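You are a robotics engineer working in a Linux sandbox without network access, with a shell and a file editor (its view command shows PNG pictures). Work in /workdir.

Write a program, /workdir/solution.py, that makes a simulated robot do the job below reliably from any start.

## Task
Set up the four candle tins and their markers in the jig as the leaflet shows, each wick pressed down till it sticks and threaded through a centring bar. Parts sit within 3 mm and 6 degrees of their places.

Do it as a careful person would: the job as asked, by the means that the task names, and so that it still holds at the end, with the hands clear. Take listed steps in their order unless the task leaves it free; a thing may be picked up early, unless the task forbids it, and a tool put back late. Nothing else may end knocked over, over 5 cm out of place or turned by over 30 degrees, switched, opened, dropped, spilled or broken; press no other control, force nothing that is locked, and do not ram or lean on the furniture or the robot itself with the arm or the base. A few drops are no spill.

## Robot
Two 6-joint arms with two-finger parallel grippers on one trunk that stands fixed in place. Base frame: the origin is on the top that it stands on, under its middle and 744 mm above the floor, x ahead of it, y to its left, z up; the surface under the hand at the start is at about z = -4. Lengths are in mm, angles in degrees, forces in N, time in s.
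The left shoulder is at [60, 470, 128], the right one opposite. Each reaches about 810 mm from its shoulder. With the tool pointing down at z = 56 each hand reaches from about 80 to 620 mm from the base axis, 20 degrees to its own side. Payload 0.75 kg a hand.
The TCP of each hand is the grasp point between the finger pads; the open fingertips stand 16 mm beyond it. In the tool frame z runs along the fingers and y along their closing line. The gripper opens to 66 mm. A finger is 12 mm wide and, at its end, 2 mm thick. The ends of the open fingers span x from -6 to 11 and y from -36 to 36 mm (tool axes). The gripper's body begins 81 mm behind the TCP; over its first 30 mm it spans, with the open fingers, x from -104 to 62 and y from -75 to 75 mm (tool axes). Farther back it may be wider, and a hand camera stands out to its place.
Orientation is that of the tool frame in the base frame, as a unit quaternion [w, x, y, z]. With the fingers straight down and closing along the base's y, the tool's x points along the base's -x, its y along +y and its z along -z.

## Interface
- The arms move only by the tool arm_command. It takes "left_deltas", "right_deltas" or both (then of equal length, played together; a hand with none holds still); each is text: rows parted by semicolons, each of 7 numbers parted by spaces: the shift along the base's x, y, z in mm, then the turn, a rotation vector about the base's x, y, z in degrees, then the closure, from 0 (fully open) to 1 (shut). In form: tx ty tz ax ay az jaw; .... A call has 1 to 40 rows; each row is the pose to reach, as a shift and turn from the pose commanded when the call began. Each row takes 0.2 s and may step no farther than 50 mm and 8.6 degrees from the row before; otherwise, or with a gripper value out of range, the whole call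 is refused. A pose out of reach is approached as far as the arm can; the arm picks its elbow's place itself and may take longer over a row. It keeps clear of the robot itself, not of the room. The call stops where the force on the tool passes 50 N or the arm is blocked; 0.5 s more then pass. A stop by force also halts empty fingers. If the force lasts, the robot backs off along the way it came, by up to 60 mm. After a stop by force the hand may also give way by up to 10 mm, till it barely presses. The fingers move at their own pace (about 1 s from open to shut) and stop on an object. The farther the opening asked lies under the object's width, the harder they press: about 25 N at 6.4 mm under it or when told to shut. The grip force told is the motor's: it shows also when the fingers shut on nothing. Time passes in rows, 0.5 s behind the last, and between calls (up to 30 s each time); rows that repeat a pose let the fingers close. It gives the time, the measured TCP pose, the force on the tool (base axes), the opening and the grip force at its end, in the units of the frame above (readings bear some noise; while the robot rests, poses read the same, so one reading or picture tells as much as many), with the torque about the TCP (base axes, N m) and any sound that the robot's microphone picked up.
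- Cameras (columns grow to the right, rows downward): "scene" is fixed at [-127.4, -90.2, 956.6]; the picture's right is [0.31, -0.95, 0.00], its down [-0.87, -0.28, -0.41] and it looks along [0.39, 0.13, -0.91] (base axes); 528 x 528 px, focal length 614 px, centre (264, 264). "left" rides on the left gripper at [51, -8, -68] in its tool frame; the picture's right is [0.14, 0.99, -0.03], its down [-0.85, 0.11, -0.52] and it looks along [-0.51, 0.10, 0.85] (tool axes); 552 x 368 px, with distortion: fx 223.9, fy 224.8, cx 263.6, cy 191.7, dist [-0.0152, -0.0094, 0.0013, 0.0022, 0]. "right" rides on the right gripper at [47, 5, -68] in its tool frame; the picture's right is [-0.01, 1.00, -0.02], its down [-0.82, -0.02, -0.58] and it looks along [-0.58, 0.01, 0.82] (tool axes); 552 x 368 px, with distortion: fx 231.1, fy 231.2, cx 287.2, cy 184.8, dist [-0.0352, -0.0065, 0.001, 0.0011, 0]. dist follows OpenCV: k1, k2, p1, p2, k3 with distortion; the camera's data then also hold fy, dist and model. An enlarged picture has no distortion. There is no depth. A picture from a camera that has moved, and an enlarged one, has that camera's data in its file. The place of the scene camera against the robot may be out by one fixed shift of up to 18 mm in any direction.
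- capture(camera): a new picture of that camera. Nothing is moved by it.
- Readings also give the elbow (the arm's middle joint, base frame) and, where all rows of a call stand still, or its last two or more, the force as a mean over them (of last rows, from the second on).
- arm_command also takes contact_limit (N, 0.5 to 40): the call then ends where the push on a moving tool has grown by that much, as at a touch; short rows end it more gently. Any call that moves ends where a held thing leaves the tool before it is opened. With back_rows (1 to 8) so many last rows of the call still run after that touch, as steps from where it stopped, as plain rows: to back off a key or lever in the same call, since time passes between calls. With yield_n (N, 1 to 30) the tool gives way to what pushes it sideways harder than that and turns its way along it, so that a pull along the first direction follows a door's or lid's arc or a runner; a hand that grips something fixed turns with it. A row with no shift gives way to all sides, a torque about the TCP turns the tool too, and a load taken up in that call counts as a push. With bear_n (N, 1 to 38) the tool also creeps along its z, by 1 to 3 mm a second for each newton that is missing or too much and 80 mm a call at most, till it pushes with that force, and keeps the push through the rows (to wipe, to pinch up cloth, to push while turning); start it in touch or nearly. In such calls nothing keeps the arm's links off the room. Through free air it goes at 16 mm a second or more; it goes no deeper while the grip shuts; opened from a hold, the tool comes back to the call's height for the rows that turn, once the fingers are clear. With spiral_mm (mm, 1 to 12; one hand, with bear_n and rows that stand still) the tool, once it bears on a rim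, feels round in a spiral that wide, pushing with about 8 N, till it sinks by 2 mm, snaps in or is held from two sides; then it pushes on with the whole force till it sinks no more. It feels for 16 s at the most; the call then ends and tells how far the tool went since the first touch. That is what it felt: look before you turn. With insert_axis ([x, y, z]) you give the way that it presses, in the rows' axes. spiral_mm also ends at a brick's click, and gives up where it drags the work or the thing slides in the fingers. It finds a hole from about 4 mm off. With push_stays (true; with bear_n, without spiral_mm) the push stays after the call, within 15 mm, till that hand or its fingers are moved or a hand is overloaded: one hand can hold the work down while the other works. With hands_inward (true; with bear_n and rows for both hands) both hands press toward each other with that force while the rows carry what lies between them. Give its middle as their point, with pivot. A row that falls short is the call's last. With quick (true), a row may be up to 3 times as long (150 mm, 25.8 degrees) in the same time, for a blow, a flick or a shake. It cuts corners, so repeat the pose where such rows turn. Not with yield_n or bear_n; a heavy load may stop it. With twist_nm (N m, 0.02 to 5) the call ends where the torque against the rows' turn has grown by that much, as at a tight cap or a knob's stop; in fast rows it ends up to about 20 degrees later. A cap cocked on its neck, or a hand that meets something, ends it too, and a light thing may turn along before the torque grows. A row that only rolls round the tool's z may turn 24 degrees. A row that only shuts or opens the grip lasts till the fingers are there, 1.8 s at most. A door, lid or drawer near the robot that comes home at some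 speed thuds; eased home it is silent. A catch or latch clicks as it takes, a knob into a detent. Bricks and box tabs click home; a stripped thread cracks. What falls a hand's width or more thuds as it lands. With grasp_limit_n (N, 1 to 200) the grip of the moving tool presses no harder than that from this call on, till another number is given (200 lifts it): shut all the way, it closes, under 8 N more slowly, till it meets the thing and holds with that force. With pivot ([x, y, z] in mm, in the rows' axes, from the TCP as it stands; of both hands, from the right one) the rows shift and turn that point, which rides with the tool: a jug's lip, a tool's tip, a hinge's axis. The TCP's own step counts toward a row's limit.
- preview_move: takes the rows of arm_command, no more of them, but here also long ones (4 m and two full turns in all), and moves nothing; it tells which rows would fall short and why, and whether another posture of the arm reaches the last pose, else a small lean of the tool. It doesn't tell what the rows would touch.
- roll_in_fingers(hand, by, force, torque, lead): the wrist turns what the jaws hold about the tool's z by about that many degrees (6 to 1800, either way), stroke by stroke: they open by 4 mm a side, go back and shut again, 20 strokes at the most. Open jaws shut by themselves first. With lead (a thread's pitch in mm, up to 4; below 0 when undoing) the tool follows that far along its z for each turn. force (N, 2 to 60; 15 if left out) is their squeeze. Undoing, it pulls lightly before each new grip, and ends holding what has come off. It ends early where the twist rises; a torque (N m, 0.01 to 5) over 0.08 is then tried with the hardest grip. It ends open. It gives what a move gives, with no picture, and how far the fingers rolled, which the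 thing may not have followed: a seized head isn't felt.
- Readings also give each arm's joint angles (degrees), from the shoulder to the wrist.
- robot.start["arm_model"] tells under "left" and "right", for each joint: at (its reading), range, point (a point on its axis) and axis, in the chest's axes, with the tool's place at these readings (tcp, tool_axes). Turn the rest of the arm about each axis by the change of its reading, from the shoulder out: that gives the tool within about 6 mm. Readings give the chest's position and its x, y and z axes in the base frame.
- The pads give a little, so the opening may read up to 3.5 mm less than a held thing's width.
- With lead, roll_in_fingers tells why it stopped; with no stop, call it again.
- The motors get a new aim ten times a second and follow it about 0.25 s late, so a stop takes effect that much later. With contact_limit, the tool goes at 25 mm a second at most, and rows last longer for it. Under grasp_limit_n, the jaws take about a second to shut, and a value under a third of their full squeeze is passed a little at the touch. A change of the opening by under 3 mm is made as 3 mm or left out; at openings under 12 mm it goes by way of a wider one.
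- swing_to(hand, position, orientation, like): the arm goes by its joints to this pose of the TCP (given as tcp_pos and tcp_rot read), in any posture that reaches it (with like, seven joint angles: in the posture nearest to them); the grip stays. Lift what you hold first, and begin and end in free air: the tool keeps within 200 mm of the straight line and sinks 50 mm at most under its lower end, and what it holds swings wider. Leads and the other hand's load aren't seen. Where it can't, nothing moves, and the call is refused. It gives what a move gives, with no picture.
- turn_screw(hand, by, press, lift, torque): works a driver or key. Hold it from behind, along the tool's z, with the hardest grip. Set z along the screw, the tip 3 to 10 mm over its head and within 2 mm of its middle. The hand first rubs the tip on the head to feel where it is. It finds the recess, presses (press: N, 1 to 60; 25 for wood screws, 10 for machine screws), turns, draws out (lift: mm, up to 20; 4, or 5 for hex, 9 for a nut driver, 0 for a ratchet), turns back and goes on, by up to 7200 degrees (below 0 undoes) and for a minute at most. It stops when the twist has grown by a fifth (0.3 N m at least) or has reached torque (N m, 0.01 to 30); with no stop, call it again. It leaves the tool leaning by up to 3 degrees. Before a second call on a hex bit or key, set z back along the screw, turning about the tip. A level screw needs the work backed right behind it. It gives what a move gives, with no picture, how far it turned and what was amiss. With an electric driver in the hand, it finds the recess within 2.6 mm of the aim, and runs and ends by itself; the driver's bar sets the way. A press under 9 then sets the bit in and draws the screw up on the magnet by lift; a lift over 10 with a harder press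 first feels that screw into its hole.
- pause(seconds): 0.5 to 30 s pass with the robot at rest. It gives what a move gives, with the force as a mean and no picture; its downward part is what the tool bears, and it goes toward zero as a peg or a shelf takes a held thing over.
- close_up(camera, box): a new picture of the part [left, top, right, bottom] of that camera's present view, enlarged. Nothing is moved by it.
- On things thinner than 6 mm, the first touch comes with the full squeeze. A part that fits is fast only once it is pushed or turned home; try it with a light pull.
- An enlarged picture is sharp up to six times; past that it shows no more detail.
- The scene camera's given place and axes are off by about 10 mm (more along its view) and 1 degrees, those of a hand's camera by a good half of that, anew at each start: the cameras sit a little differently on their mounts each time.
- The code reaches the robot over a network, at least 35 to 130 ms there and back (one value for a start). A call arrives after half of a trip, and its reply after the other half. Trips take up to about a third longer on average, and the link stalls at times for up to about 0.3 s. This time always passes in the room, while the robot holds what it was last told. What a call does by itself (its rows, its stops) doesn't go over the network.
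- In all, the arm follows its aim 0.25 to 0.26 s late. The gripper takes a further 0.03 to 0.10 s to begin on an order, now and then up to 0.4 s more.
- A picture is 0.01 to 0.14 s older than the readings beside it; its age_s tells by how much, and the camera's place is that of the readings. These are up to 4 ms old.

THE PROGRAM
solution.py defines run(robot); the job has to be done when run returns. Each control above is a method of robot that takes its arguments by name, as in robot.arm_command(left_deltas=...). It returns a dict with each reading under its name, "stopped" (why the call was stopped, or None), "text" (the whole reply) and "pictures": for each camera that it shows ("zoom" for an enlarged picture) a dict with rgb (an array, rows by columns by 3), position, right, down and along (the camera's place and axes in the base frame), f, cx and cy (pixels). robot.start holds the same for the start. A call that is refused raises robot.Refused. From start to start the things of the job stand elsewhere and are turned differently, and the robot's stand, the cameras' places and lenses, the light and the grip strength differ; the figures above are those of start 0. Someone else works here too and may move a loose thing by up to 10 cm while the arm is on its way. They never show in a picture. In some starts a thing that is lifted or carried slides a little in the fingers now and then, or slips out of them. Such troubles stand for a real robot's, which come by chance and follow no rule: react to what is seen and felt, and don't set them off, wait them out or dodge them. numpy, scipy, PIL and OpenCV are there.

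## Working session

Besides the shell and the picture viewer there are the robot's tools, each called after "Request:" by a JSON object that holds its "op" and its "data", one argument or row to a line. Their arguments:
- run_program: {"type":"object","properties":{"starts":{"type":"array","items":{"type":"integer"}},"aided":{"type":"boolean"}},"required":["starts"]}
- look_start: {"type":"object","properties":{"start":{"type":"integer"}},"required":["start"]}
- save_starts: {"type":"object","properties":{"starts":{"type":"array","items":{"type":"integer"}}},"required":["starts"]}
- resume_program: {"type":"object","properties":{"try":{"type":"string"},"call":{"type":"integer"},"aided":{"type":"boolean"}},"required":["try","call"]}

Start 0 reads:
clock: 0.0
left_tcp_pos: [293.8, 198.9, 300.8]
left_tcp_rot: [-0.007, 0.0, 1.0, 0.008]
left_wrist_force: [0.3, 0.0, 0.1]
left_wrist_torque: [0.01, 0.01, -0.02]
left_width: 66.0
left_finger_force: 0.2
left_joint angles: [49.3, 2.4, 0.0, 73.1, 0.0, 105.8, 49.1]
left_elbow: [106.9, 415.0, 425.0]
right_tcp_pos: [339.7, -90.1, 212.5]
right_tcp_rot: [-0.006, -0.005, 1.0, -0.009]
right_wrist_force: [-1.0, -1.6, -0.6]
right_wrist_torque: [0.05, 0.02, 0.0]
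right_width: 66.0
right_finger_force: 0.0
right_joint angles: [53.6, 24.4, 0.0, 58.8, 0.0, 98.1, 53.0]
right_elbow: [165.8, -326.0, 377.0]
chest position: [0.0, -0.0, 128.0]
chest axes: [[1.0, 0.0003, 0.0], [-0.0003, 1.0, 0.0], [0.0, 0.0, 1.0]]
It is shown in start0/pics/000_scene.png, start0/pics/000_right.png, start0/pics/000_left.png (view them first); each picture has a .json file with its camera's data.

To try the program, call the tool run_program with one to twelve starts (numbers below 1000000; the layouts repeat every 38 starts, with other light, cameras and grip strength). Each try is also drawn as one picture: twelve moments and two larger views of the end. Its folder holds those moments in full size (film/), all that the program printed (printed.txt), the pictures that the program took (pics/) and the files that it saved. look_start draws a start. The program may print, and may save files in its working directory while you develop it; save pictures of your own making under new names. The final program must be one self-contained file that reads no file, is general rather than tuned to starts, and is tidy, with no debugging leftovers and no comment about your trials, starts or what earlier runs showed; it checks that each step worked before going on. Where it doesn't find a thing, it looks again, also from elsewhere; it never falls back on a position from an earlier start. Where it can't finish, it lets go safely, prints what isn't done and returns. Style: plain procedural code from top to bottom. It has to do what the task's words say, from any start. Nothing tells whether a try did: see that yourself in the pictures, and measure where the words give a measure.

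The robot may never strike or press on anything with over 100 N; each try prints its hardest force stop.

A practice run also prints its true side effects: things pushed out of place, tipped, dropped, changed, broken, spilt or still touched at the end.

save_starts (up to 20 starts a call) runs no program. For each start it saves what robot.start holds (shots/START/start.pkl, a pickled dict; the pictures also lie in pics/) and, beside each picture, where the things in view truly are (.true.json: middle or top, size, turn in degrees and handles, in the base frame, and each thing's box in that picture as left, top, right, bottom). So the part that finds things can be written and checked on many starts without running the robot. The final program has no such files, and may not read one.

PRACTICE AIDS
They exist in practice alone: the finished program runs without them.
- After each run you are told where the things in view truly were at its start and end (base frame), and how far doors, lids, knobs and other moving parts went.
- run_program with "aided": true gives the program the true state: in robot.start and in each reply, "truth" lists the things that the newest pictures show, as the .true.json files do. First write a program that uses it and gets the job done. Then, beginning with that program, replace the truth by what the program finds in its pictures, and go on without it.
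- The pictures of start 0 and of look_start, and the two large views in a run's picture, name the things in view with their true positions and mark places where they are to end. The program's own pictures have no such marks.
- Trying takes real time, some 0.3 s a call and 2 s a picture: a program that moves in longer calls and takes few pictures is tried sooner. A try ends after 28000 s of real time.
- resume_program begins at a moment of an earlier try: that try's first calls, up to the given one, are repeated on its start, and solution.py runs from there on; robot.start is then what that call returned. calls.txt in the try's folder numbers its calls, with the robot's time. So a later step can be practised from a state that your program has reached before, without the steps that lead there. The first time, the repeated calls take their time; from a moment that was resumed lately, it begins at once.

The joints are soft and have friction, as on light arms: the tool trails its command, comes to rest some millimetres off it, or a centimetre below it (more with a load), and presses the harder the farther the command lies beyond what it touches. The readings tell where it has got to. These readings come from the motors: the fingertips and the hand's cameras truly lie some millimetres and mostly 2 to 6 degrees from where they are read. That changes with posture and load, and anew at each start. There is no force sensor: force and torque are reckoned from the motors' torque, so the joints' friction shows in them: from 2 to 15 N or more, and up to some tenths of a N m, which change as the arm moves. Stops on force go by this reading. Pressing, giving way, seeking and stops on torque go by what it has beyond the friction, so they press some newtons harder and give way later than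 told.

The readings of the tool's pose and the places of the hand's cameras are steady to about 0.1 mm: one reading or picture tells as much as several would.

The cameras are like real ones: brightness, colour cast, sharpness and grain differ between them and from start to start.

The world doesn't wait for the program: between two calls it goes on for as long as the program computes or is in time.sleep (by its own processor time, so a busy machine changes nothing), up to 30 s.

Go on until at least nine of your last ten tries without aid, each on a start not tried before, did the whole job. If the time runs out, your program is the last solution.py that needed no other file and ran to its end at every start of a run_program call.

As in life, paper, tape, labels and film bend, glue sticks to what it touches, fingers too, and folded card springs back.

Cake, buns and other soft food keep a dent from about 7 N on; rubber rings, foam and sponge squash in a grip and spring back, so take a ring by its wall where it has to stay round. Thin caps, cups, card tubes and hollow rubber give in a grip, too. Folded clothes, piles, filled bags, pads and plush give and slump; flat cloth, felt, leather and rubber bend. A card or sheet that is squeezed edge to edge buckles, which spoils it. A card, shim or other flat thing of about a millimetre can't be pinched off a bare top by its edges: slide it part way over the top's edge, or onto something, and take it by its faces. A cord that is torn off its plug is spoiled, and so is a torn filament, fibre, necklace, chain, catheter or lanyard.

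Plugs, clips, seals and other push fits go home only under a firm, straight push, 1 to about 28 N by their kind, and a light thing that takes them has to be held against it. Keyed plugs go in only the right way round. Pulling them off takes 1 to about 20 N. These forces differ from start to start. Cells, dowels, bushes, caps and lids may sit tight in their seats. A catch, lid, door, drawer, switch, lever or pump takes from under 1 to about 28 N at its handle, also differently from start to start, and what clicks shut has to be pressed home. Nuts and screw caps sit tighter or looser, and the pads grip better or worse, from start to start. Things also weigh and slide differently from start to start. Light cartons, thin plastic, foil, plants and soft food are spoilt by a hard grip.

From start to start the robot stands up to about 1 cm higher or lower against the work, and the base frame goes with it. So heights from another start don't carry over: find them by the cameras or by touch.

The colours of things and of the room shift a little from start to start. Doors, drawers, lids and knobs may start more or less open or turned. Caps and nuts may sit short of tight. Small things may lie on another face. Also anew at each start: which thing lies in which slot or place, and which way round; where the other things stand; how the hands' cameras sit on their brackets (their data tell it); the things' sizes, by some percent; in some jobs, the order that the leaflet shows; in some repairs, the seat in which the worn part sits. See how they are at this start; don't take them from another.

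```bash
cd /workdir; ls -laR . | head -50; cat start0/pics/*.json; nproc; free -g; python3 -V
```

```text
.:
total 16
drwxr-xr-x  4 agent agent 4096 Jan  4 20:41 .
drwxr-xr-x 22 root  root  4096 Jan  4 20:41 ..
drwxr-xr-x  2 agent agent 4096 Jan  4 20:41 pics
drwxr-xr-x  3 agent agent 4096 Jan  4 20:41 start0

./pics:
total 8
drwxr-xr-x 2 agent agent 4096 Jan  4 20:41 .
drwxr-xr-x 4 agent agent 4096 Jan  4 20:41 ..

./start0:
total 12
drwxr-xr-x 3 agent agent 4096 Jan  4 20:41 .
drwxr-xr-x 4 agent agent 4096 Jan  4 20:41 ..
drwxr-xr-x 2 agent agent 4096 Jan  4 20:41 pics

./start0/pics:
total 1020
drwxr-xr-x 2 agent agent   4096 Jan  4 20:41 .
drwxr-xr-x 3 agent agent   4096 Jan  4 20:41 ..
-rw-r--r-- 1 agent agent    272 Jan  1  1970 000_left.json
-rw-r--r-- 1 agent agent 291652 Jan  1  1970 000_left.png
-rw-r--r-- 1 agent agent    268 Jan  1  1970 000_right.json
-rw-r--r-- 1 agent agent 265388 Jan  1  1970 000_right.png
-rw-r--r-- 1 agent agent    194 Jan  1  1970 000_scene.json
-rw-r--r-- 1 agent agent 460708 Jan  1  1970 000_scene.png
{"position": [244.1, 189.9, 370.2], "right": [-0.1389, 0.9894, 0.0444], "down": [0.8542, 0.097, 0.5108], "along": [0.501, 0.1089, -0.8586], "f": 223.9, "cx": 263.6, "cy": 191.7, "fy": 224.8, "dist": [-0.0152, -0.0094, 0.0013, 0.0022, 0], "model": "radial", "age_s": 0.051}{"position": [291.8, -84.7, 281.1], "right": [0.001, 1.0, 0.0019], "down": [0.8242, -0.0019, 0.5663], "along": [0.5663, 0.001, -0.8242], "f": 231.1, "cx": 287.2, "cy": 184.8, "fy": 231.2, "dist": [-0.0352, -0.0065, 0.001, 0.0011, 0], "model": "radial", "age_s": 0.026}{"position": [-127.4, -90.2, 956.6], "right": [0.3112, -0.9503, 0.0], "down": [-0.8672, -0.284, -0.409], "along": [0.3887, 0.1273, -0.9125], "f": 614.4, "cx": 264.0, "cy": 264.0, "age_s": 0.043}2
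               total        used        free      shared  buff/cache   available
Mem:               3           0           3           0           0           3
Swap:              0           0           0
Python 3.13.15
```

View /workdir/start0/pics/000_scene.png

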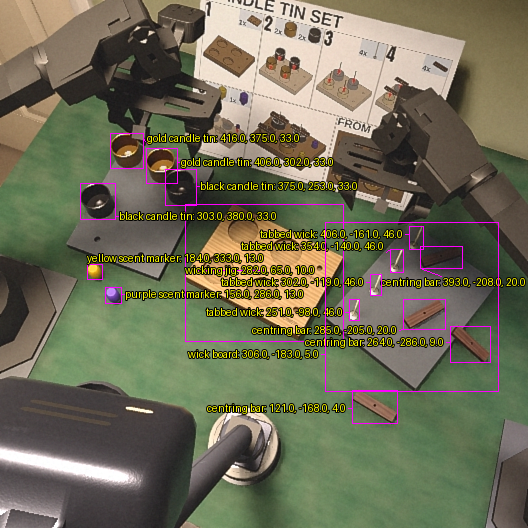

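View /workdir/start0/pics/000_right.png

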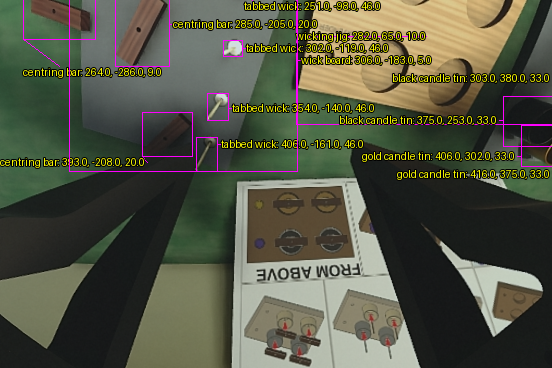

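View /workdir/start0/pics/000_left.png

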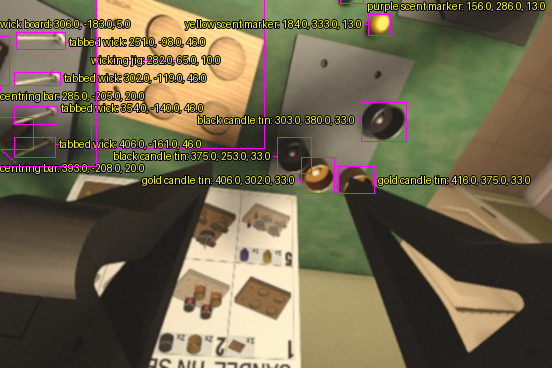

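Request:
{"op": "save_starts", "data": {
  "starts": [0,1,2,3,4,5,6,7,8,9,10,11,12,13,14,15,16,17,18,19]
}}

```text
shots/0: start.pkl, pics/000_scene.true.json, pics/000_right.true.json, pics/000_left.true.json
shots/1: start.pkl, pics/000_scene.true.json, pics/000_right.true.json, pics/000_left.true.json
shots/2: start.pkl, pics/000_scene.true.json, pics/000_right.true.json, pics/000_left.true.json
shots/3: start.pkl, pics/000_scene.true.json, pics/000_right.true.json, pics/000_left.true.json
shots/4: start.pkl, pics/000_scene.true.json, pics/000_right.true.json, pics/000_left.true.json
shots/5: start.pkl, pics/000_scene.true.json, pics/000_right.true.json, pics/000_left.true.json
shots/6: start.pkl, pics/000_scene.true.json, pics/000_right.true.json, pics/000_left.true.json
shots/7: start.pkl, pics/000_scene.true.json, pics/000_right.true.json, pics/000_left.true.json
shots/8: start.pkl, pics/000_scene.true.json, pics/000_right.true.json, pics/000_left.true.json
shots/9: start.pkl, pics/000_scene.true.json, pics/000_right.true.json, pics/000_left.true.json
shots/10: start.pkl, pics/000_scene.true.json, pics/000_right.true.json, pics/000_left.true.json
shots/11: start.pkl, pics/000_scene.true.json, pics/000_right.true.json, pics/000_left.true.json
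shots/12: start.pkl, pics/000_scene.true.json, pics/000_right.true.json, pics/000_left.true.json
shots/13: start.pkl, pics/000_scene.true.json, pics/000_right.true.json, pics/000_left.true.json
shots/14: start.pkl, pics/000_scene.true.json, pics/000_right.true.json, pics/000_left.true.json
shots/15: start.pkl, pics/000_scene.true.json, pics/000_right.true.json, pics/000_left.true.json
shots/16: start.pkl, pics/000_scene.true.json, pics/000_right.true.json, pics/000_left.true.json
shots/17: start.pkl, pics/000_scene.true.json, pics/000_right.true.json, pics/000_left.true.json
shots/18: start.pkl, pics/000_scene.true.json, pics/000_right.true.json, pics/000_left.true.json
shots/19: start.pkl, pics/000_scene.true.json, pics/000_right.true.json, pics/000_left.true.json
```

```bash
cd /workdir; ls shots shots/0 shots/0/pics; cat shots/0/pics/000_scene.true.json; python3 -c "
import pickle
d=pickle.load(open('shots/0/start.pkl','rb'))
for k,v in d.items():
    if k!='pictures': print(k,':',v)
for k,v in d['pictures'].items(): print(k,{a:(b if a!='rgb' else b.shape) for a,b in v.items()})
"; pip list 2>/dev/null
```

```text
shots:
0
1
10
11
12
13
14
15
16
17
18
19
2
3
4
5
6
7
8
9

shots/0:
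pics
start.pkl

shots/0/pics:
000_left.json
000_left.png
000_left.true.json
000_right.json
000_right.png
000_right.true.json
000_scene.json
000_scene.png
000_scene.true.json
{"time_s": 0.0, "things": [{"name": "wicking jig", "centre": [282.0, 65.0, 10.0], "size": [214.0, 158.0, 28.0], "yaw": -100.0, "tilt": 0, "foot_top_z": [-4.0, 24.0], "box": [185, 204, 343, 341]}, {"name": "black candle tin", "centre": [303.0, 380.0, 33.0], "size": [51.0, 51.0, 39.0], "yaw": -113.0, "tilt": 0, "foot_top_z": [13.0, 52.0], "box": [80, 183, 115, 219]}, {"name": "black candle tin", "centre": [375.0, 253.0, 33.0], "size": [51.0, 51.0, 39.0], "yaw": 78.0, "tilt": 0, "foot_top_z": [13.0, 52.0], "box": [165, 169, 196, 205]}, {"name": "gold candle tin", "centre": [406.0, 302.0, 33.0], "size": [51.0, 51.0, 39.0], "yaw": -116.0, "tilt": 0, "foot_top_z": [13.0, 52.0], "box": [146, 148, 177, 183]}, {"name": "gold candle tin", "centre": [416.0, 375.0, 33.0], "size": [51.0, 51.0, 39.0], "yaw": 153.0, "tilt": 0, "foot_top_z": [13.0, 52.0], "box": [110, 133, 143, 168]}, {"name": "centring bar", "centre": [121.0, -168.0, 4.0], "size": [67.0, 17.0, 15.0], "yaw": -103.0, "tilt": 0, "foot_top_z": [-4.0, 11.0], "box": [352, 390, 397, 423]}, {"name": "centring bar", "centre": [264.0, -286.0, 9.0], "size": [67.0, 17.0, 15.0], "yaw": -110.0, "tilt": 17, "foot_top_z": [-8.0, 26.0], "box": [450, 326, 490, 362]}, {"name": "centring bar", "centre": [285.0, -205.0, 20.0], "size": [67.0, 17.0, 15.0], "yaw": 139.0, "tilt": 0, "foot_top_z": [13.0, 28.0], "box": [403, 299, 445, 329]}, {"name": "centring bar", "centre": [393.0, -208.0, 20.0], "size": [67.0, 17.0, 15.0], "yaw": -53.0, "tilt": 0, "foot_top_z": [13.0, 28.0], "box": [420, 246, 462, 268]}, {"name": "purple scent marker", "centre": [156.0, 286.0, 13.0], "size":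 [20.0, 20.0, 34.0], "yaw": 91.0, "tilt": 0, "foot_top_z": [-4.0, 31.0], "box": [105, 287, 121, 303]}, {"name": "yellow scent marker", "centre": [184.0, 333.0, 13.0], "size": [20.0, 20.0, 34.0], "yaw": -113.0, "tilt": 0, "foot_top_z": [-4.0, 31.0], "box": [87, 264, 102, 279]}, {"name": "tabbed wick", "centre": [251.0, -98.0, 46.0], "size": [14.0, 14.0, 71.0], "yaw": -113.0, "tilt": 0, "foot_top_z": [10.0, 81.0], "box": [349, 299, 359, 320]}, {"name": "tabbed wick", "centre": [302.0, -119.0, 46.0], "size": [14.0, 14.0, 71.0], "yaw": 135.0, "tilt": 0, "foot_top_z": [10.0, 81.0], "box": [370, 274, 381, 295]}, {"name": "tabbed wick", "centre": [354.0, -140.0, 46.0], "size": [14.0, 14.0, 71.0], "yaw": 139.0, "tilt": 0, "foot_top_z": [10.0, 81.0], "box": [390, 249, 403, 272]}, {"name": "tabbed wick", "centre": [406.0, -161.0, 46.0], "size": [14.0, 14.0, 71.0], "yaw": -12.0, "tilt": 0, "foot_top_z": [10.0, 81.0], "box": [409, 226, 423, 249]}, {"name": "wick board", "centre": [306.0, -183.0, 5.0], "size": [177.0, 233.0, 17.0], "yaw": -112.0, "tilt": 0, "foot_top_z": [-4.0, 13.0], "box": [325, 222, 498, 391]}]}stopped : None
text : clock: 0.0
left_tcp_pos: [293.8, 198.9, 300.8]
left_tcp_rot: [-0.007, 0.0, 1.0, 0.008]
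left_wrist_force: [0.3, 0.0, 0.1]
left_wrist_torque: [0.01, 0.01, -0.02]
left_width: 66.0
left_finger_force: 0.2
left_joint angles: [49.3, 2.4, 0.0, 73.1, 0.0, 105.8, 49.1]
left_elbow: [106.9, 415.0, 425.0]
right_tcp_pos: [339.7, -90.1, 212.5]
right_tcp_rot: [-0.006, -0.005, 1.0, -0.009]
right_wrist_force: [-1.0, -1.6, -0.6]
right_wrist_torque: [0.05, 0.02, 0.0]
right_width: 66.0
right_finger_force: 0.0
right_joint angles: [53.6, 24.4, 0.0, 58.8, 0.0, 98.1, 53.0]
right_elbow: [165.8, -326.0, 377.0]
chest position: [0.0, -0.0, 128.0]
chest axes: [[1.0, 0.0003, 0.0], [-0.0003, 1.0, 0.0], [0.0, 0.0, 1.0]]
clock : 0.0
left_tcp_pos : [293.8, 198.9, 300.8]
left_tcp_rot : [-0.007, 0.0, 1.0, 0.008]
left_wrist_force : [0.3, 0.0, 0.1]
left_wrist_torque : [0.01, 0.01, -0.02]
left_width : 66.0
left_finger_force : 0.2
left_joint angles : [49.3, 2.4, 0.0, 73.1, 0.0, 105.8, 49.1]
left_elbow : [106.9, 415.0, 425.0]
right_tcp_pos : [339.7, -90.1, 212.5]
right_tcp_rot : [-0.006, -0.005, 1.0, -0.009]
right_wrist_force : [-1.0, -1.6, -0.6]
right_wrist_torque : [0.05, 0.02, 0.0]
right_width : 66.0
right_finger_force : 0.0
right_joint angles : [53.6, 24.4, 0.0, 58.8, 0.0, 98.1, 53.0]
right_elbow : [165.8, -326.0, 377.0]
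chest position : [0.0, -0.0, 128.0]
chest axes : [[1.0, 0.0003, 0.0], [-0.0003, 1.0, 0.0], [0.0, 0.0, 1.0]]
arm_model : {'left': {'at': [49.26, 2.39, 0.0, 73.08, -0.02, 105.76, 49.14], 'range': [[-175.0, 175.0], [-104.0, 70.0], [0.0, 0.0], [2.0, 178.0], [-175.0, 175.0], [-105.0, 126.0], [-175.0, 175.0]], 'point': [[60.0, 470.0, -48.0], [60.0, 470.0, 0.0], [60.0, 470.0, 0.0], [107.0, 415.4, 297.3], [233.4, 268.7, 347.4], [296.5, 195.4, 372.5], [295.1, 197.1, 267.8]], 'axis': [[0.0, 0.0, -1.0], [0.7577, 0.6526, 0.0], [0.0, 0.0, 0.0], [0.7577, 0.6526, 0.0], [-0.6318, 0.7335, -0.2508], [0.7576, 0.6527, 0.0003], [0.0139, -0.0166, 0.9998]], 'slides': [False, False, False, False, False, False, False], 'tcp': [293.8, 198.7, 172.8], 'tool_axes': [[-0.9999, 0.001, 0.0132], [0.0013, 0.9999, 0.0165], [-0.0131, 0.0166, -0.9998]]}, 'right': {'at': [53.63, 24.42, 0.0, 58.76, 0.02, 98.12, 52.99], 'range': [[-175.0, 175.0], [-104.0, 70.0], [0.0, 0.0], [2.0, 178.0], [-175.0, 175.0], [-105.0, 126.0], [-175.0, 175.0]], 'point': [[60.0, -470.0, -48.0], [60.0, -470.0, 0.0], [60.0, -470.0, 0.0], [165.7, -326.5, 248.6], [283.5, -166.6, 272.3], [342.3, -86.6, 284.2], [340.9, -88.5, 179.5]], 'axis': [[0.0, 0.0, 1.0], [-0.8052, 0.593, 0.0], [0.0, 0.0, 0.0], [-0.8052, 0.593, 0.0], [0.5888, 0.7995, 0.1187], [-0.8052, 0.593, 0.0003], [-0.0137, -0.018, -0.9997]], 'slides': [False, False, False, False, False, False, False], 'tcp': [339.7, -90.2, 84.5], 'tool_axes': [[-0.9999, -0.0102, 0.013], [-0.0104, 0.9998, -0.0179], [-0.0129, -0.018, -0.9998]]}}
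scene {'position': array([-127.4,  -90.2,  956.6]), 'right': array([ 0.3112, -0.9503,  0.    ]), 'down': array([-0.8672, -0.284 , -0.409 ]), 'along': array([ 0.3887,  0.1273, -0.9125]), 'f': 614.4, 'cx': 264.0, 'cy': 264.0, 'age_s': 0.043, 'rgb': (528, 528, 3)}
right {'position': array([291.8, -84.7, 281.1]), 'right': array([0.001 , 1.    , 0.0019]), 'down': array([ 0.8242, -0.0019,  0.5663]), 'along': array([ 0.5663,  0.001 , -0.8242]), 'f': 231.1, 'cx': 287.2, 'cy': 184.8, 'fy': 231.2, 'dist': array([-0.0352, -0.0065,  0.001 ,  0.0011,  0.    ]), 'model': 'radial', 'age_s': 0.026, 'rgb': (368, 552, 3)}
left {'position': array([244.1, 189.9, 370.2]), 'right': array([-0.1389,  0.9894,  0.0444]), 'down': array([0.8542, 0.097 , 0.5108]), 'along': array([ 0.501 ,  0.1089, -0.8586]), 'f': 223.9, 'cx': 263.6, 'cy': 191.7, 'fy': 224.8, 'dist': array([-0.0152, -0.0094,  0.0013,  0.0022,  0.    ]), 'model': 'radial', 'age_s': 0.051, 'rgb': (368, 552, 3)}
```

Request:
{"op": "save_starts", "data": {
  "starts": [20,21,22,23,24,25]
}}

```text
shots/20: start.pkl, pics/000_scene.true.json, pics/000_right.true.json, pics/000_left.true.json
shots/21: start.pkl, pics/000_scene.true.json, pics/000_right.true.json, pics/000_left.true.json
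shots/22: start.pkl, pics/000_scene.true.json, pics/000_right.true.json, pics/000_left.true.json
shots/23: start.pkl, pics/000_scene.true.json, pics/000_right.true.json, pics/000_left.true.json
shots/24: start.pkl, pics/000_scene.true.json, pics/000_right.true.json, pics/000_left.true.json
shots/25: start.pkl, pics/000_scene.true.json, pics/000_right.true.json, pics/000_left.true.json
```

```bash
cd /workdir; python3 -c "
import numpy, scipy, cv2, PIL
print(numpy.__version__, scipy.__version__, cv2.__version__, PIL.__version__)
from PIL import Image
for g in range(3):
    M=Image.new('RGB',(528*3,528*3))
    for i in range(9):
        s=g*9+i
        if s>25: break
        M.paste(Image.open(f'shots/{s}/pics/000_scene.png'),(528*(i%3),528*(i//3)))
    M.save(f'/tmp/m{g}.png')
"; python3 -c "import matplotlib" ; python3 -c "import torch"; python3 -c "import sklearn"; python3 -c "import numba"; which gcc g++
```

```text
2.3.5 1.16.1 4.12.0 12.3.0Traceback (most recent call last):
  File "<string>", line 1, in <module>
    import matplotlib
ModuleNotFoundError: No module named 'matplotlib'
Traceback (most recent call last):
  File "<string>", line 1, in <module>
    import torch
ModuleNotFoundError: No module named 'torch'
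Traceback (most recent call last):
  File "<string>", line 1, in <module>
    import sklearn
ModuleNotFoundError: No module named 'sklearn'
Traceback (most recent call last):
  File "<string>", line 1, in <module>
    import numba
ModuleNotFoundError: No module named 'numba'
which: no gcc in (/usr/local/sbin:/usr/local/bin:/usr/sbin:/usr/bin:/sbin:/bin)
which: no g++ in (/usr/local/sbin:/usr/local/bin:/usr/sbin:/usr/bin:/sbin:/bin)
```

View /tmp/m0.png

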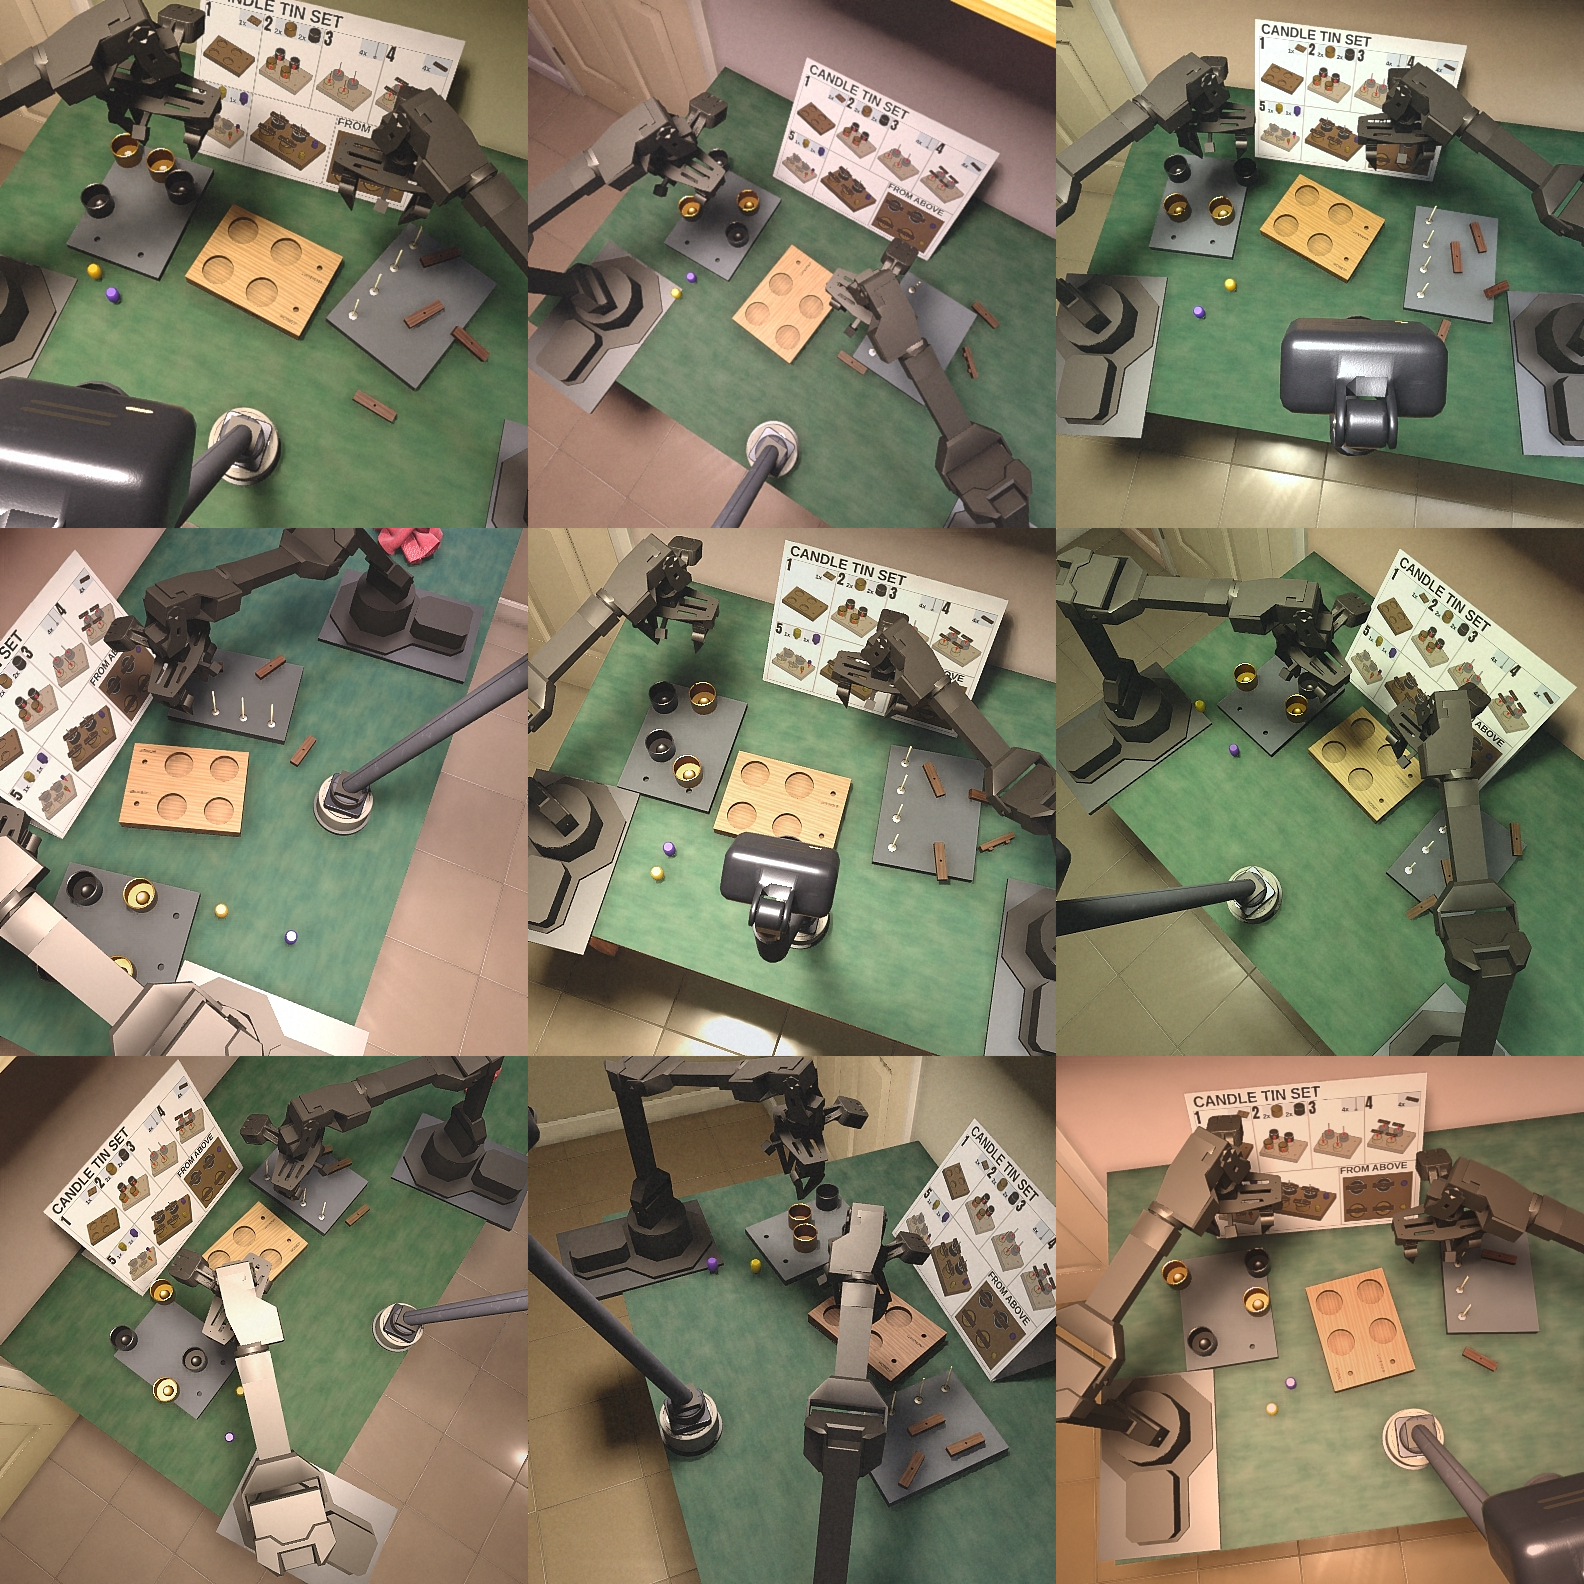

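View /tmp/m1.png

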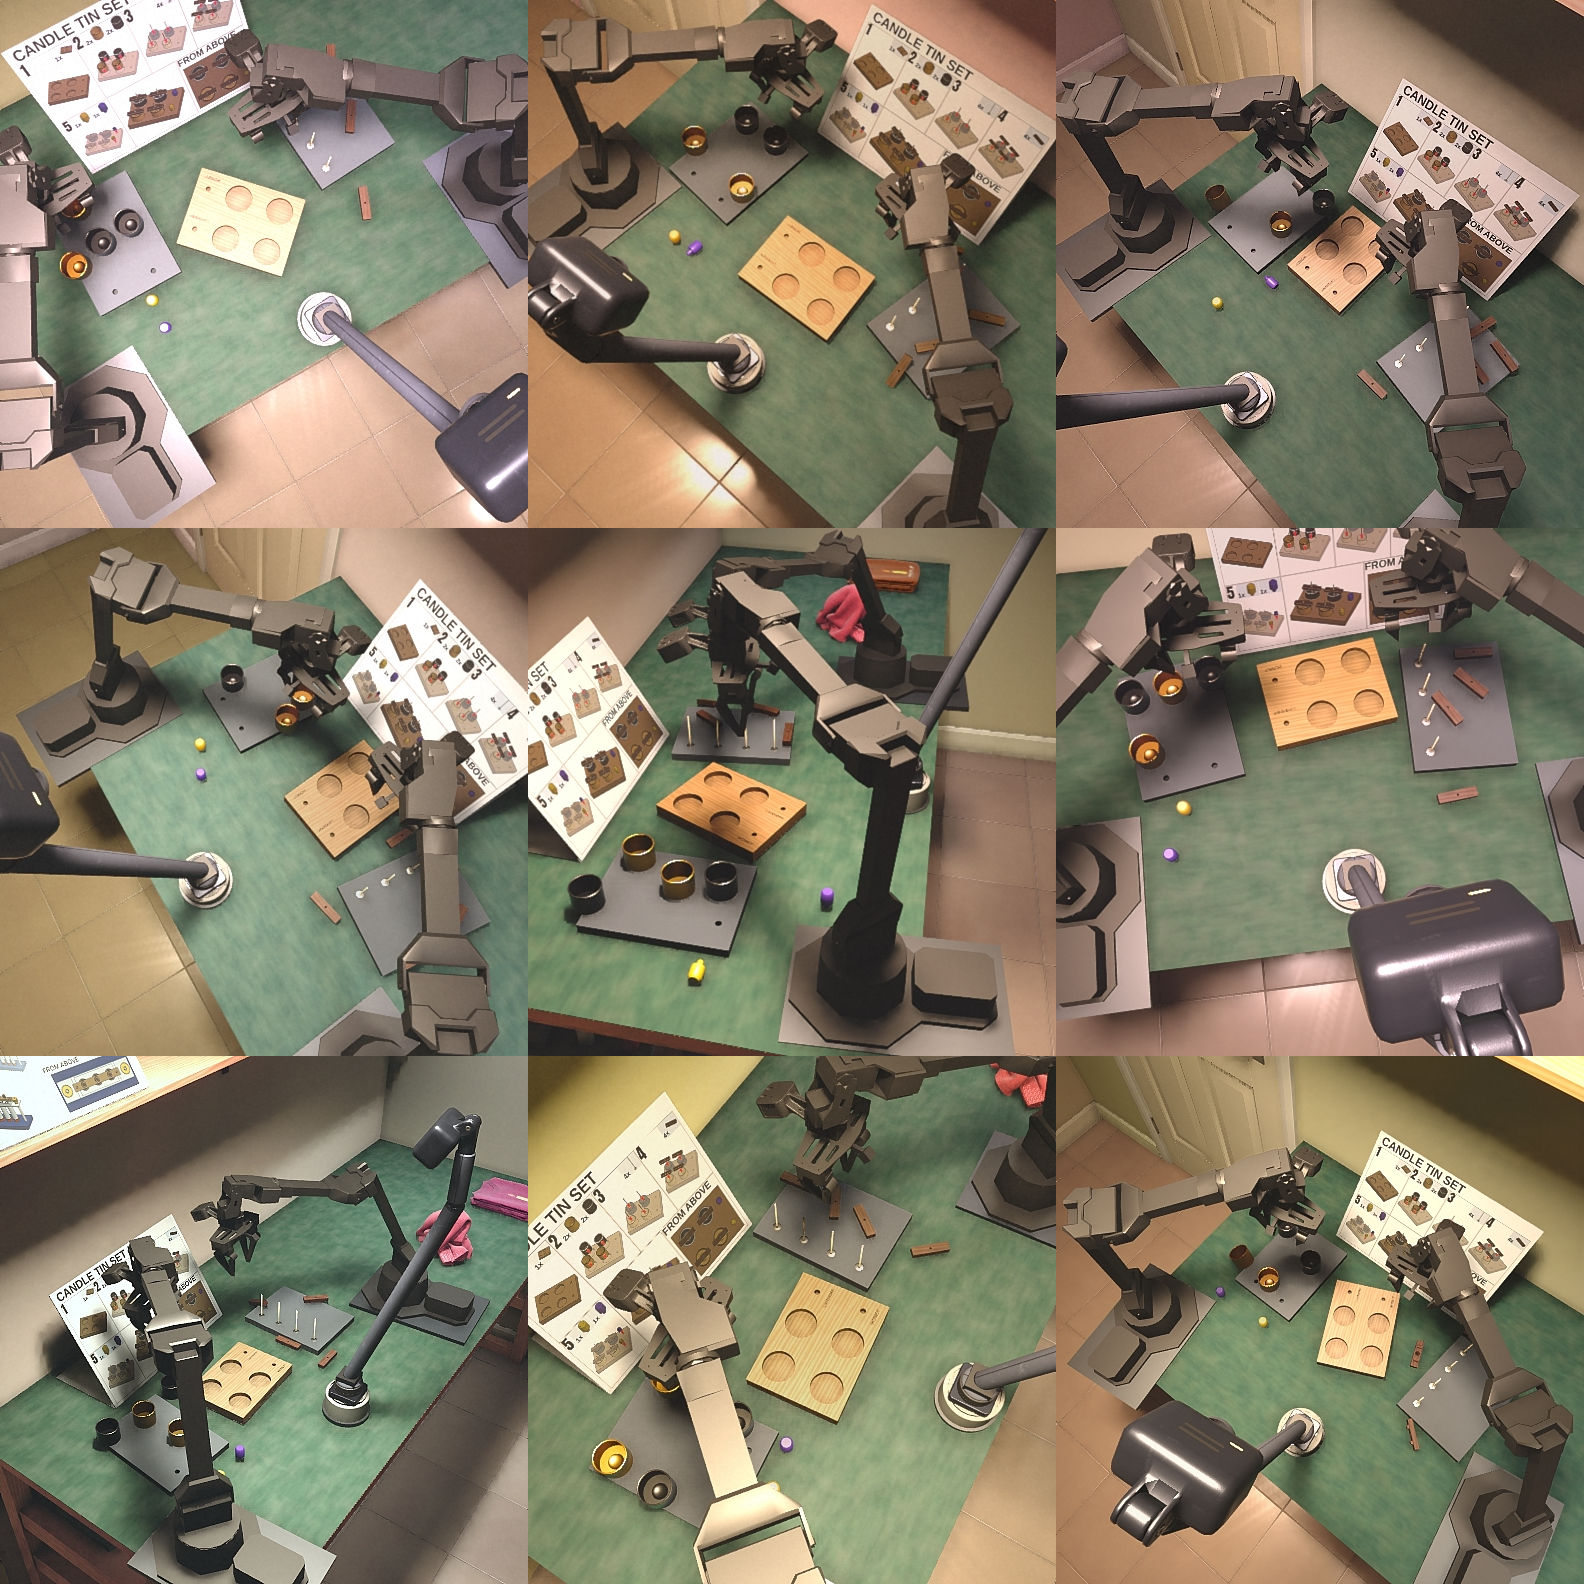

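```bash
cd /workdir; cat > /tmp/t.py <<'E'
import json,glob
for s in range(26):
    T={}
    for c in ['scene','left','right']:
        for t in json.load(open(f'shots/{s}/pics/000_{c}.true.json'))['things']:
            T[(t['name'],tuple(t['centre']))]=t
    L=sorted(T.items())
    out=[]
    for (n,c),t in L:
        ab={'wicking jig':'JIG','black candle tin':'bT','gold candle tin':'gT','centring bar':'bar','purple scent marker':'pM','yellow scent marker':'yM','tabbed wick':'w','wick board':'WB'}.get(n,n)
        if ab=='w': continue
        x=f"{ab}({c[0]:.0f},{c[1]:.0f},{c[2]:.0f}"
        if ab in('JIG','bar','WB'): x+=f" y{t['yaw']:.0f}"
        if t['tilt']: x+=f" T{t['tilt']}"
        out.append(x+')')
    print(s,' '.join(out))
    print('    ',{t['name'][:9]:tuple(int(v) for v in t['size']) for t in T.values()}.values())
E
python3 /tmp/t.py
```

```text
0 bT(303,380,33) bT(375,253,33) bar(121,-168,4 y-103) bar(264,-286,9 y-110 T17) bar(285,-205,20 y139) bar(393,-208,20 y-53) gT(406,302,33) gT(416,375,33) pM(156,286,13) WB(306,-183,5 y-112) JIG(282,65,10 y-100) yM(184,333,13)
     dict_values([(214, 158, 28), (51, 51, 39), (51, 51, 39), (67, 17, 15), (20, 20, 34), (20, 20, 34), (14, 14, 71), (177, 233, 17)])
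1 bT(337,325,32) bT(464,471,32) bar(239,-44,3 y88) bar(379,-255,4 y45 T90) bar(414,17,3 y-10 T180) bar(492,-237,3 y74) gT(329,452,32) gT(415,349,32) pM(199,357,13) WB(365,-129,4 y-91) JIG(275,138,10 y-4) yM(151,363,13)
     dict_values([(215, 159, 28), (51, 51, 39), (51, 51, 39), (67, 17, 15), (21, 21, 35), (21, 21, 35), (14, 14, 71), (178, 234, 17)])
2 bT(415,213,31) bT(416,368,31) bar(63,-217,1 y158) bar(166,-334,13 y121 T31) bar(232,-253,19 y2) bar(280,-303,19 y12) gT(314,255,31) gT(318,354,31) pM(89,280,11) tin board(344,308,2) JIG(296,35,8 y-119) yM(151,222,11)
     dict_values([(222, 164, 29), (53, 53, 41), (53, 53, 41), (69, 17, 15), (21, 21, 36), (21, 21, 36), (14, 14, 73), (183, 241, 17)])
3 bT(355,447,29) bT(373,315,29) bar(108,-87,-1 y76) bar(234,-241,16 y-119) bar(359,-192,16 y-158) bar(396,-140,16 y110) gT(256,422,29) gT(277,293,29) pM(11,267,9) WB(281,-168,0 y-83) JIG(290,73,5 y15) yM(139,266,9)
     dict_values([(224, 165, 29), (53, 53, 41), (53, 53, 41), (70, 18, 16), (21, 21, 36), (21, 21, 36), (15, 15, 74), (185, 243, 18)])
4 bT(261,345,30) bT(366,372,30) bar(162,-230,17 y15) bar(231,-333,0 y-53 T90) bar(313,-294,10 y-81 T26) bar(324,-191,17 y-148) gT(221,277,30) gT(383,294,30) pM(66,269,10) JIG(205,82,6 y-92) wicking leaflet(552,-23,124) yM(16,276,10)
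     dict_values([(229, 169, 30), (55, 55, 42), (55, 55, 42), (72, 18, 16), (22, 22, 37), (22, 22, 37), (15, 15, 76), (420, 193, 265)])
5 bT(385,277,30) bT(422,399,30) bar(233,-235,11 y-10 T26) bar(312,-228,18 y-123) bar(355,-277,18 y-93) bar(468,-265,18 y-134) gT(290,387,30) gT(325,250,30) pM(162,270,11) WB(354,-214,2 y-83) JIG(363,56,7 y-90) yM(171,404,11)
     dict_values([(215, 159, 28), (51, 51, 39), (51, 51, 39), (67, 17, 15), (21, 21, 35), (21, 21, 35), (14, 14, 71), (178, 234, 17)])
6 bT(378,281,32) bT(545,311,32) bar(200,-223,2 y69) bar(299,-314,19 y53) bar(359,-327,19 y49) bar(448,-320,16 y176 T11) gT(401,368,32) gT(521,177,32) pM(231,394,12) WB(350,-252,3 y-102) JIG(385,-7,8 y-106) yM(256,296,12)
     dict_values([(222, 164, 29), (53, 53, 41), (53, 53, 41), (70, 17, 15), (21, 21, 36), (21, 21, 36), (14, 14, 73), (184, 242, 17)])
7 bT(438,446,31) bT(446,313,31) bar(209,-189,1 y100) bar(324,-220,19 y39) bar(385,-151,19 y6) bar(431,-209,19 y-176) gT(346,342,31) gT(357,405,31) pM(142,352,11) WB(377,-156,2 y-85) JIG(398,85,8 y-67) yM(226,316,11)
     dict_values([(218, 161, 28), (52, 52, 40), (52, 52, 40), (68, 17, 15), (21, 21, 35), (21, 21, 35), (14, 14, 72), (180, 237, 17)])
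8 bT(217,375,27) bT(368,260,27) bar(136,-150,-2 y-125) bar(335,-219,15 y70) bar(409,-196,15 y-62) bar(437,-284,-1 y-73 T90) gT(286,266,27) gT(358,422,27) pM(123,214,8) WB(301,-194,-1 y-95) JIG(218,74,5 y-170) yM(78,253,8)
     dict_values([(213, 158, 28), (51, 51, 39), (51, 51, 39), (67, 17, 15), (20, 20, 34), (20, 20, 34), (14, 14, 71), (176, 232, 17)])
9 bT(376,300,37) bT(379,233,37) bar(157,-205,7 y154) bar(327,-279,25 y142) bar(401,-237,25 y60) bar(452,-313,25 y150) gT(360,367,37) gT(467,307,37) pM(160,283,17) tin board(369,283,8) JIG(261,37,14 y40) yM(222,276,17)
     dict_values([(226, 167, 29), (54, 54, 41), (54, 54, 41), (71, 18, 16), (22, 22, 36), (22, 22, 36), (15, 15, 75), (187, 246, 18)])
10 bT(363,374,31) bT(374,295,31) bar(216,-220,12 y-169 T26) bar(295,-231,18 y-32) bar(410,-264,18 y-57) bar(469,-111,2 y118 T90) gT(248,260,31) gT(249,410,31) pM(94,236,4 T90) tin board(293,322,2) JIG(216,34,8 y99) yM(81,277,11)
     dict_values([(217, 161, 28), (52, 52, 40), (52, 52, 40), (68, 17, 15), (21, 21, 35), (21, 21, 35), (14, 14, 72), (179, 236, 17)])
11 bT(415,241,34) bT(446,366,17) bar(212,-142,5 y-87) bar(392,-259,22 y80) bar(455,-282,22 y-101) bar(466,-210,22 y171) gT(235,422,25 T22) gT(300,259,34) pM(197,174,8 T90) WB(362,-215,6 y-95) JIG(364,103,12 y-175) yM(76,205,15)
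     dict_values([(219, 162, 29), (52, 52, 40), (52, 52, 40), (69, 17, 15), (21, 21, 35), (21, 21, 35), (14, 14, 72), (181, 238, 17)])
12 bT(303,357,36) bT(462,328,36) bar(168,-184,6 y98) bar(257,-361,24 y170) bar(360,-351,24 y-160) bar(392,-156,6 y-1) gT(346,198,36) gT(409,226,36) pM(116,199,16) tin board(350,282,7) JIG(351,-26,13 y-177) yM(153,261,16)
     dict_values([(226, 167, 30), (54, 54, 41), (54, 54, 41), (71, 18, 16), (22, 22, 36), (22, 22, 36), (15, 15, 75), (187, 246, 18)])
13 bT(299,319,37) bT(508,377,37) bar(249,-152,24 y92) bar(315,-243,24 y162) bar(429,-187,24 y141) bar(451,-268,16 y139 T28) gT(370,325,37) gT(452,270,37) pM(123,316,16) WB(365,-161,7 y-87) JIG(323,104,13 y152) yM(304,481,9 T90)
     dict_values([(230, 170, 30), (55, 55, 42), (55, 55, 42), (72, 18, 16), (22, 22, 37), (22, 22, 37), (15, 15, 76), (190, 250, 18)])
14 bT(386,354,33) bT(413,209,33) bar(126,-207,2 y-86) bar(288,-217,20 y28) bar(331,-270,20 y39) bar(392,-287,20 y-94) gT(275,333,33) gT(396,283,33) pM(88,309,12) WB(298,-240,3 y-93) JIG(354,-1,9 y97) yM(168,280,12)
     dict_values([(228, 168, 30), (54, 54, 42), (54, 54, 42), (71, 18, 16), (22, 22, 37), (22, 22, 37), (15, 15, 75), (188, 248, 18)])
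15 bT(374,163,9) bT(395,361,26) bar(113,-127,-3 y-94) bar(227,-129,-3 y-3) bar(245,-313,14 y39) bar(374,-224,7 y161 T26) gT(261,282,26) gT(361,280,26) pM(130,250,7) tin board(294,304,-2) JIG(249,58,4 y-92) wicking leaflet(540,62,123)
     dict_values([(213, 157, 28), (51, 51, 39), (51, 51, 39), (67, 17, 15), (20, 20, 34), (14, 14, 70), (420, 193, 265), (176, 231, 17)])
16 bT(318,223,31) bT(371,376,31) bar(172,-243,0 y39) bar(306,-231,18 y137) bar(374,-243,18 y112) bar(463,-253,18 y-180) gT(453,217,31) gT(460,370,31) pM(230,216,10) tin board(374,302,1) JIG(265,33,7 y-87) yM(215,288,10)
     dict_values([(230, 170, 30), (55, 55, 42), (55, 55, 42), (72, 18, 16), (22, 22, 37), (22, 22, 37), (15, 15, 76), (190, 250, 18)])
17 bT(374,202,33) bT(436,314,33) bar(127,-222,4 y-139 T90) bar(308,-146,3 y-168 T180) bar(374,-387,13 y-38 T26) bar(415,-255,4 y89 T90) gT(277,267,33) gT(299,368,24 T27) pM(190,360,13) JIG(290,8,10 y18) wicking leaflet(562,-26,128) yM(178,221,13)
     dict_values([(223, 165, 29), (53, 53, 41), (53, 53, 41), (70, 17, 16), (21, 21, 36), (21, 21, 36), (15, 15, 74), (420, 193, 265)])
18 bT(358,254,33) bT(469,252,33) bar(198,-169,3 y-63) bar(369,-251,21 y92) bar(422,-199,21 y73) bar(500,-257,18 y-66 T13) gT(314,364,33) gT(434,306,33) pM(222,230,14) WB(382,-199,4 y-76) JIG(313,34,10 y-163) yM(202,288,14)
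     dict_values([(223, 165, 29), (53, 53, 41), (53, 53, 41), (70, 17, 15), (21, 21, 36), (21, 21, 36), (15, 15, 74), (184, 242, 17)])
19 bT(416,275,30) bT(438,361,30) bar(141,-158,1 y2) bar(363,-229,18 y-156) bar(416,-297,7 y81 T17) bar(440,-213,18 y106) gT(279,391,30) gT(298,246,30) pM(97,309,11) tin board(325,309,2) JIG(206,81,8 y73) yM(117,225,11)
     dict_values([(215, 159, 28), (51, 51, 39), (51, 51, 39), (67, 17, 15), (21, 21, 35), (21, 21, 35), (14, 14, 71), (178, 234, 17)])
20 bT(384,280,29) bT(488,444,12) bar(152,-65,-1 y-150) bar(316,-217,17 y62) bar(370,-203,17 y-117) bar(455,-240,12 y-55 T33) gT(394,360,29) gT(482,291,29) pM(194,358,2 T90) WB(342,-181,0 y-99) JIG(350,132,6 y175) yM(250,435,2 T90)
     dict_values([(219, 162, 29), (52, 52, 40), (52, 52, 40), (69, 17, 15), (21, 21, 35), (21, 21, 35), (14, 14, 72), (181, 238, 17)])
21 bT(367,400,36) bT(433,379,36) bar(230,-191,6 y82 T90) bar(403,-212,23 y-97) bar(459,-238,23 y-47) bar(459,-85,23 y172) gT(288,284,36) gT(434,283,36) pM(165,248,16) WB(379,-178,6 y-88) JIG(335,57,12 y16) yM(140,305,16)
     dict_values([(229, 170, 30), (55, 55, 42), (55, 55, 42), (72, 18, 16), (22, 22, 37), (22, 22, 37), (15, 15, 76), (190, 249, 18)])
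22 bT(284,264,30) bT(336,353,30) bar(172,-235,18 y82) bar(283,-242,18 y58) bar(413,-240,1 y90) bar(416,-123,1 y-75) gT(368,250,30) gT(401,356,30) pM(156,317,11) JIG(219,38,7 y-8) wicking leaflet(572,32,126) yM(170,390,11)
     dict_values([(213, 158, 28), (51, 51, 39), (51, 51, 39), (67, 17, 15), (20, 20, 34), (20, 20, 34), (14, 14, 70), (420, 193, 265)])
23 bT(439,394,34) bT(471,230,25 T26) bar(183,-210,5 y-69) bar(315,-290,21 y90) bar(398,-286,21 y-166) bar(471,-301,5 y92) gT(329,298,34) gT(331,244,34) pM(106,320,14) WB(343,-231,6 y-91) JIG(321,-13,11 y-1) yM(190,264,14)
     dict_values([(215, 159, 28), (51, 51, 39), (51, 51, 39), (67, 17, 15), (21, 21, 35), (21, 21, 35), (14, 14, 71), (177, 233, 17)])
24 bT(484,287,32) bT(486,362,32) bar(190,-134,1 y6) bar(338,-223,19 y22) bar(399,-256,19 y11) bar(473,-88,2 y173 T90) gT(340,392,32) gT(357,306,32) pM(204,265,12) tin board(384,310,2) JIG(344,74,8 y156) yM(237,354,12)
     dict_values([(229, 169, 30), (55, 55, 42), (55, 55, 42), (72, 18, 16), (22, 22, 37), (22, 22, 37), (15, 15, 76), (189, 249, 18)])
25 bT(360,358,35) bT(451,335,35) bar(258,-142,22 y2) bar(328,-318,15 y-74 T26) bar(401,-301,22 y51) bar(479,-245,15 y-13 T26) gT(319,261,35) gT(406,229,35) pM(180,380,15) WB(350,-219,5 y-90) JIG(243,25,11 y-169) yM(168,338,15)
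     dict_values([(224, 166, 29), (53, 53, 41), (53, 53, 41), (70, 18, 16), (21, 21, 36), (21, 21, 36), (15, 15, 74), (185, 244, 18)])
```

```bash
cd /workdir; cat > solution.py <<'E'
import numpy as np, pickle, time
from scipy.spatial.transform import Rotation as Rot
def proj(c,p):
    d=np.array(p)-c['position']
    return np.array([c['cx']+c['f']*d@c['right']/(d@c['along']), c['cy']+c['f']*d@c['down']/(d@c['along'])])
def run(robot):
    t0=time.time()
    print([m for m in dir(robot) if not m.startswith('_')])
    n=6
    L=';'.join(f"{-60*i/n} {200*i/n} {20*i/n} 0 0 0 0" for i in range(1,n+1))
    R=';'.join(f"{-60*i/n} {-270*i/n} {100*i/n} 0 0 0 0" for i in range(1,n+1))
    r=robot.arm_command(left_deltas=L,right_deltas=R)
    print(r['text'], list(r.keys()), list(r['pictures'].keys()), time.time()-t0)
    r=robot.capture(camera='scene')
    print(r['text'], list(r.keys()), time.time()-t0)
    c=r['pictures']['scene']
    print(r.get('truth'))
    for box in ([190,0,330,140],[270,0,410,140],[340,20,480,160],[190,70,330,210],[315,110,425,220],[180,190,350,360]):
        z=robot.close_up(camera='scene',box=box)
        print(z['text'], {k:(v if k!='rgb' else v.shape) for k,v in z['pictures']['zoom'].items()}, time.time()-t0)
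E
```

```text
(no output)
```

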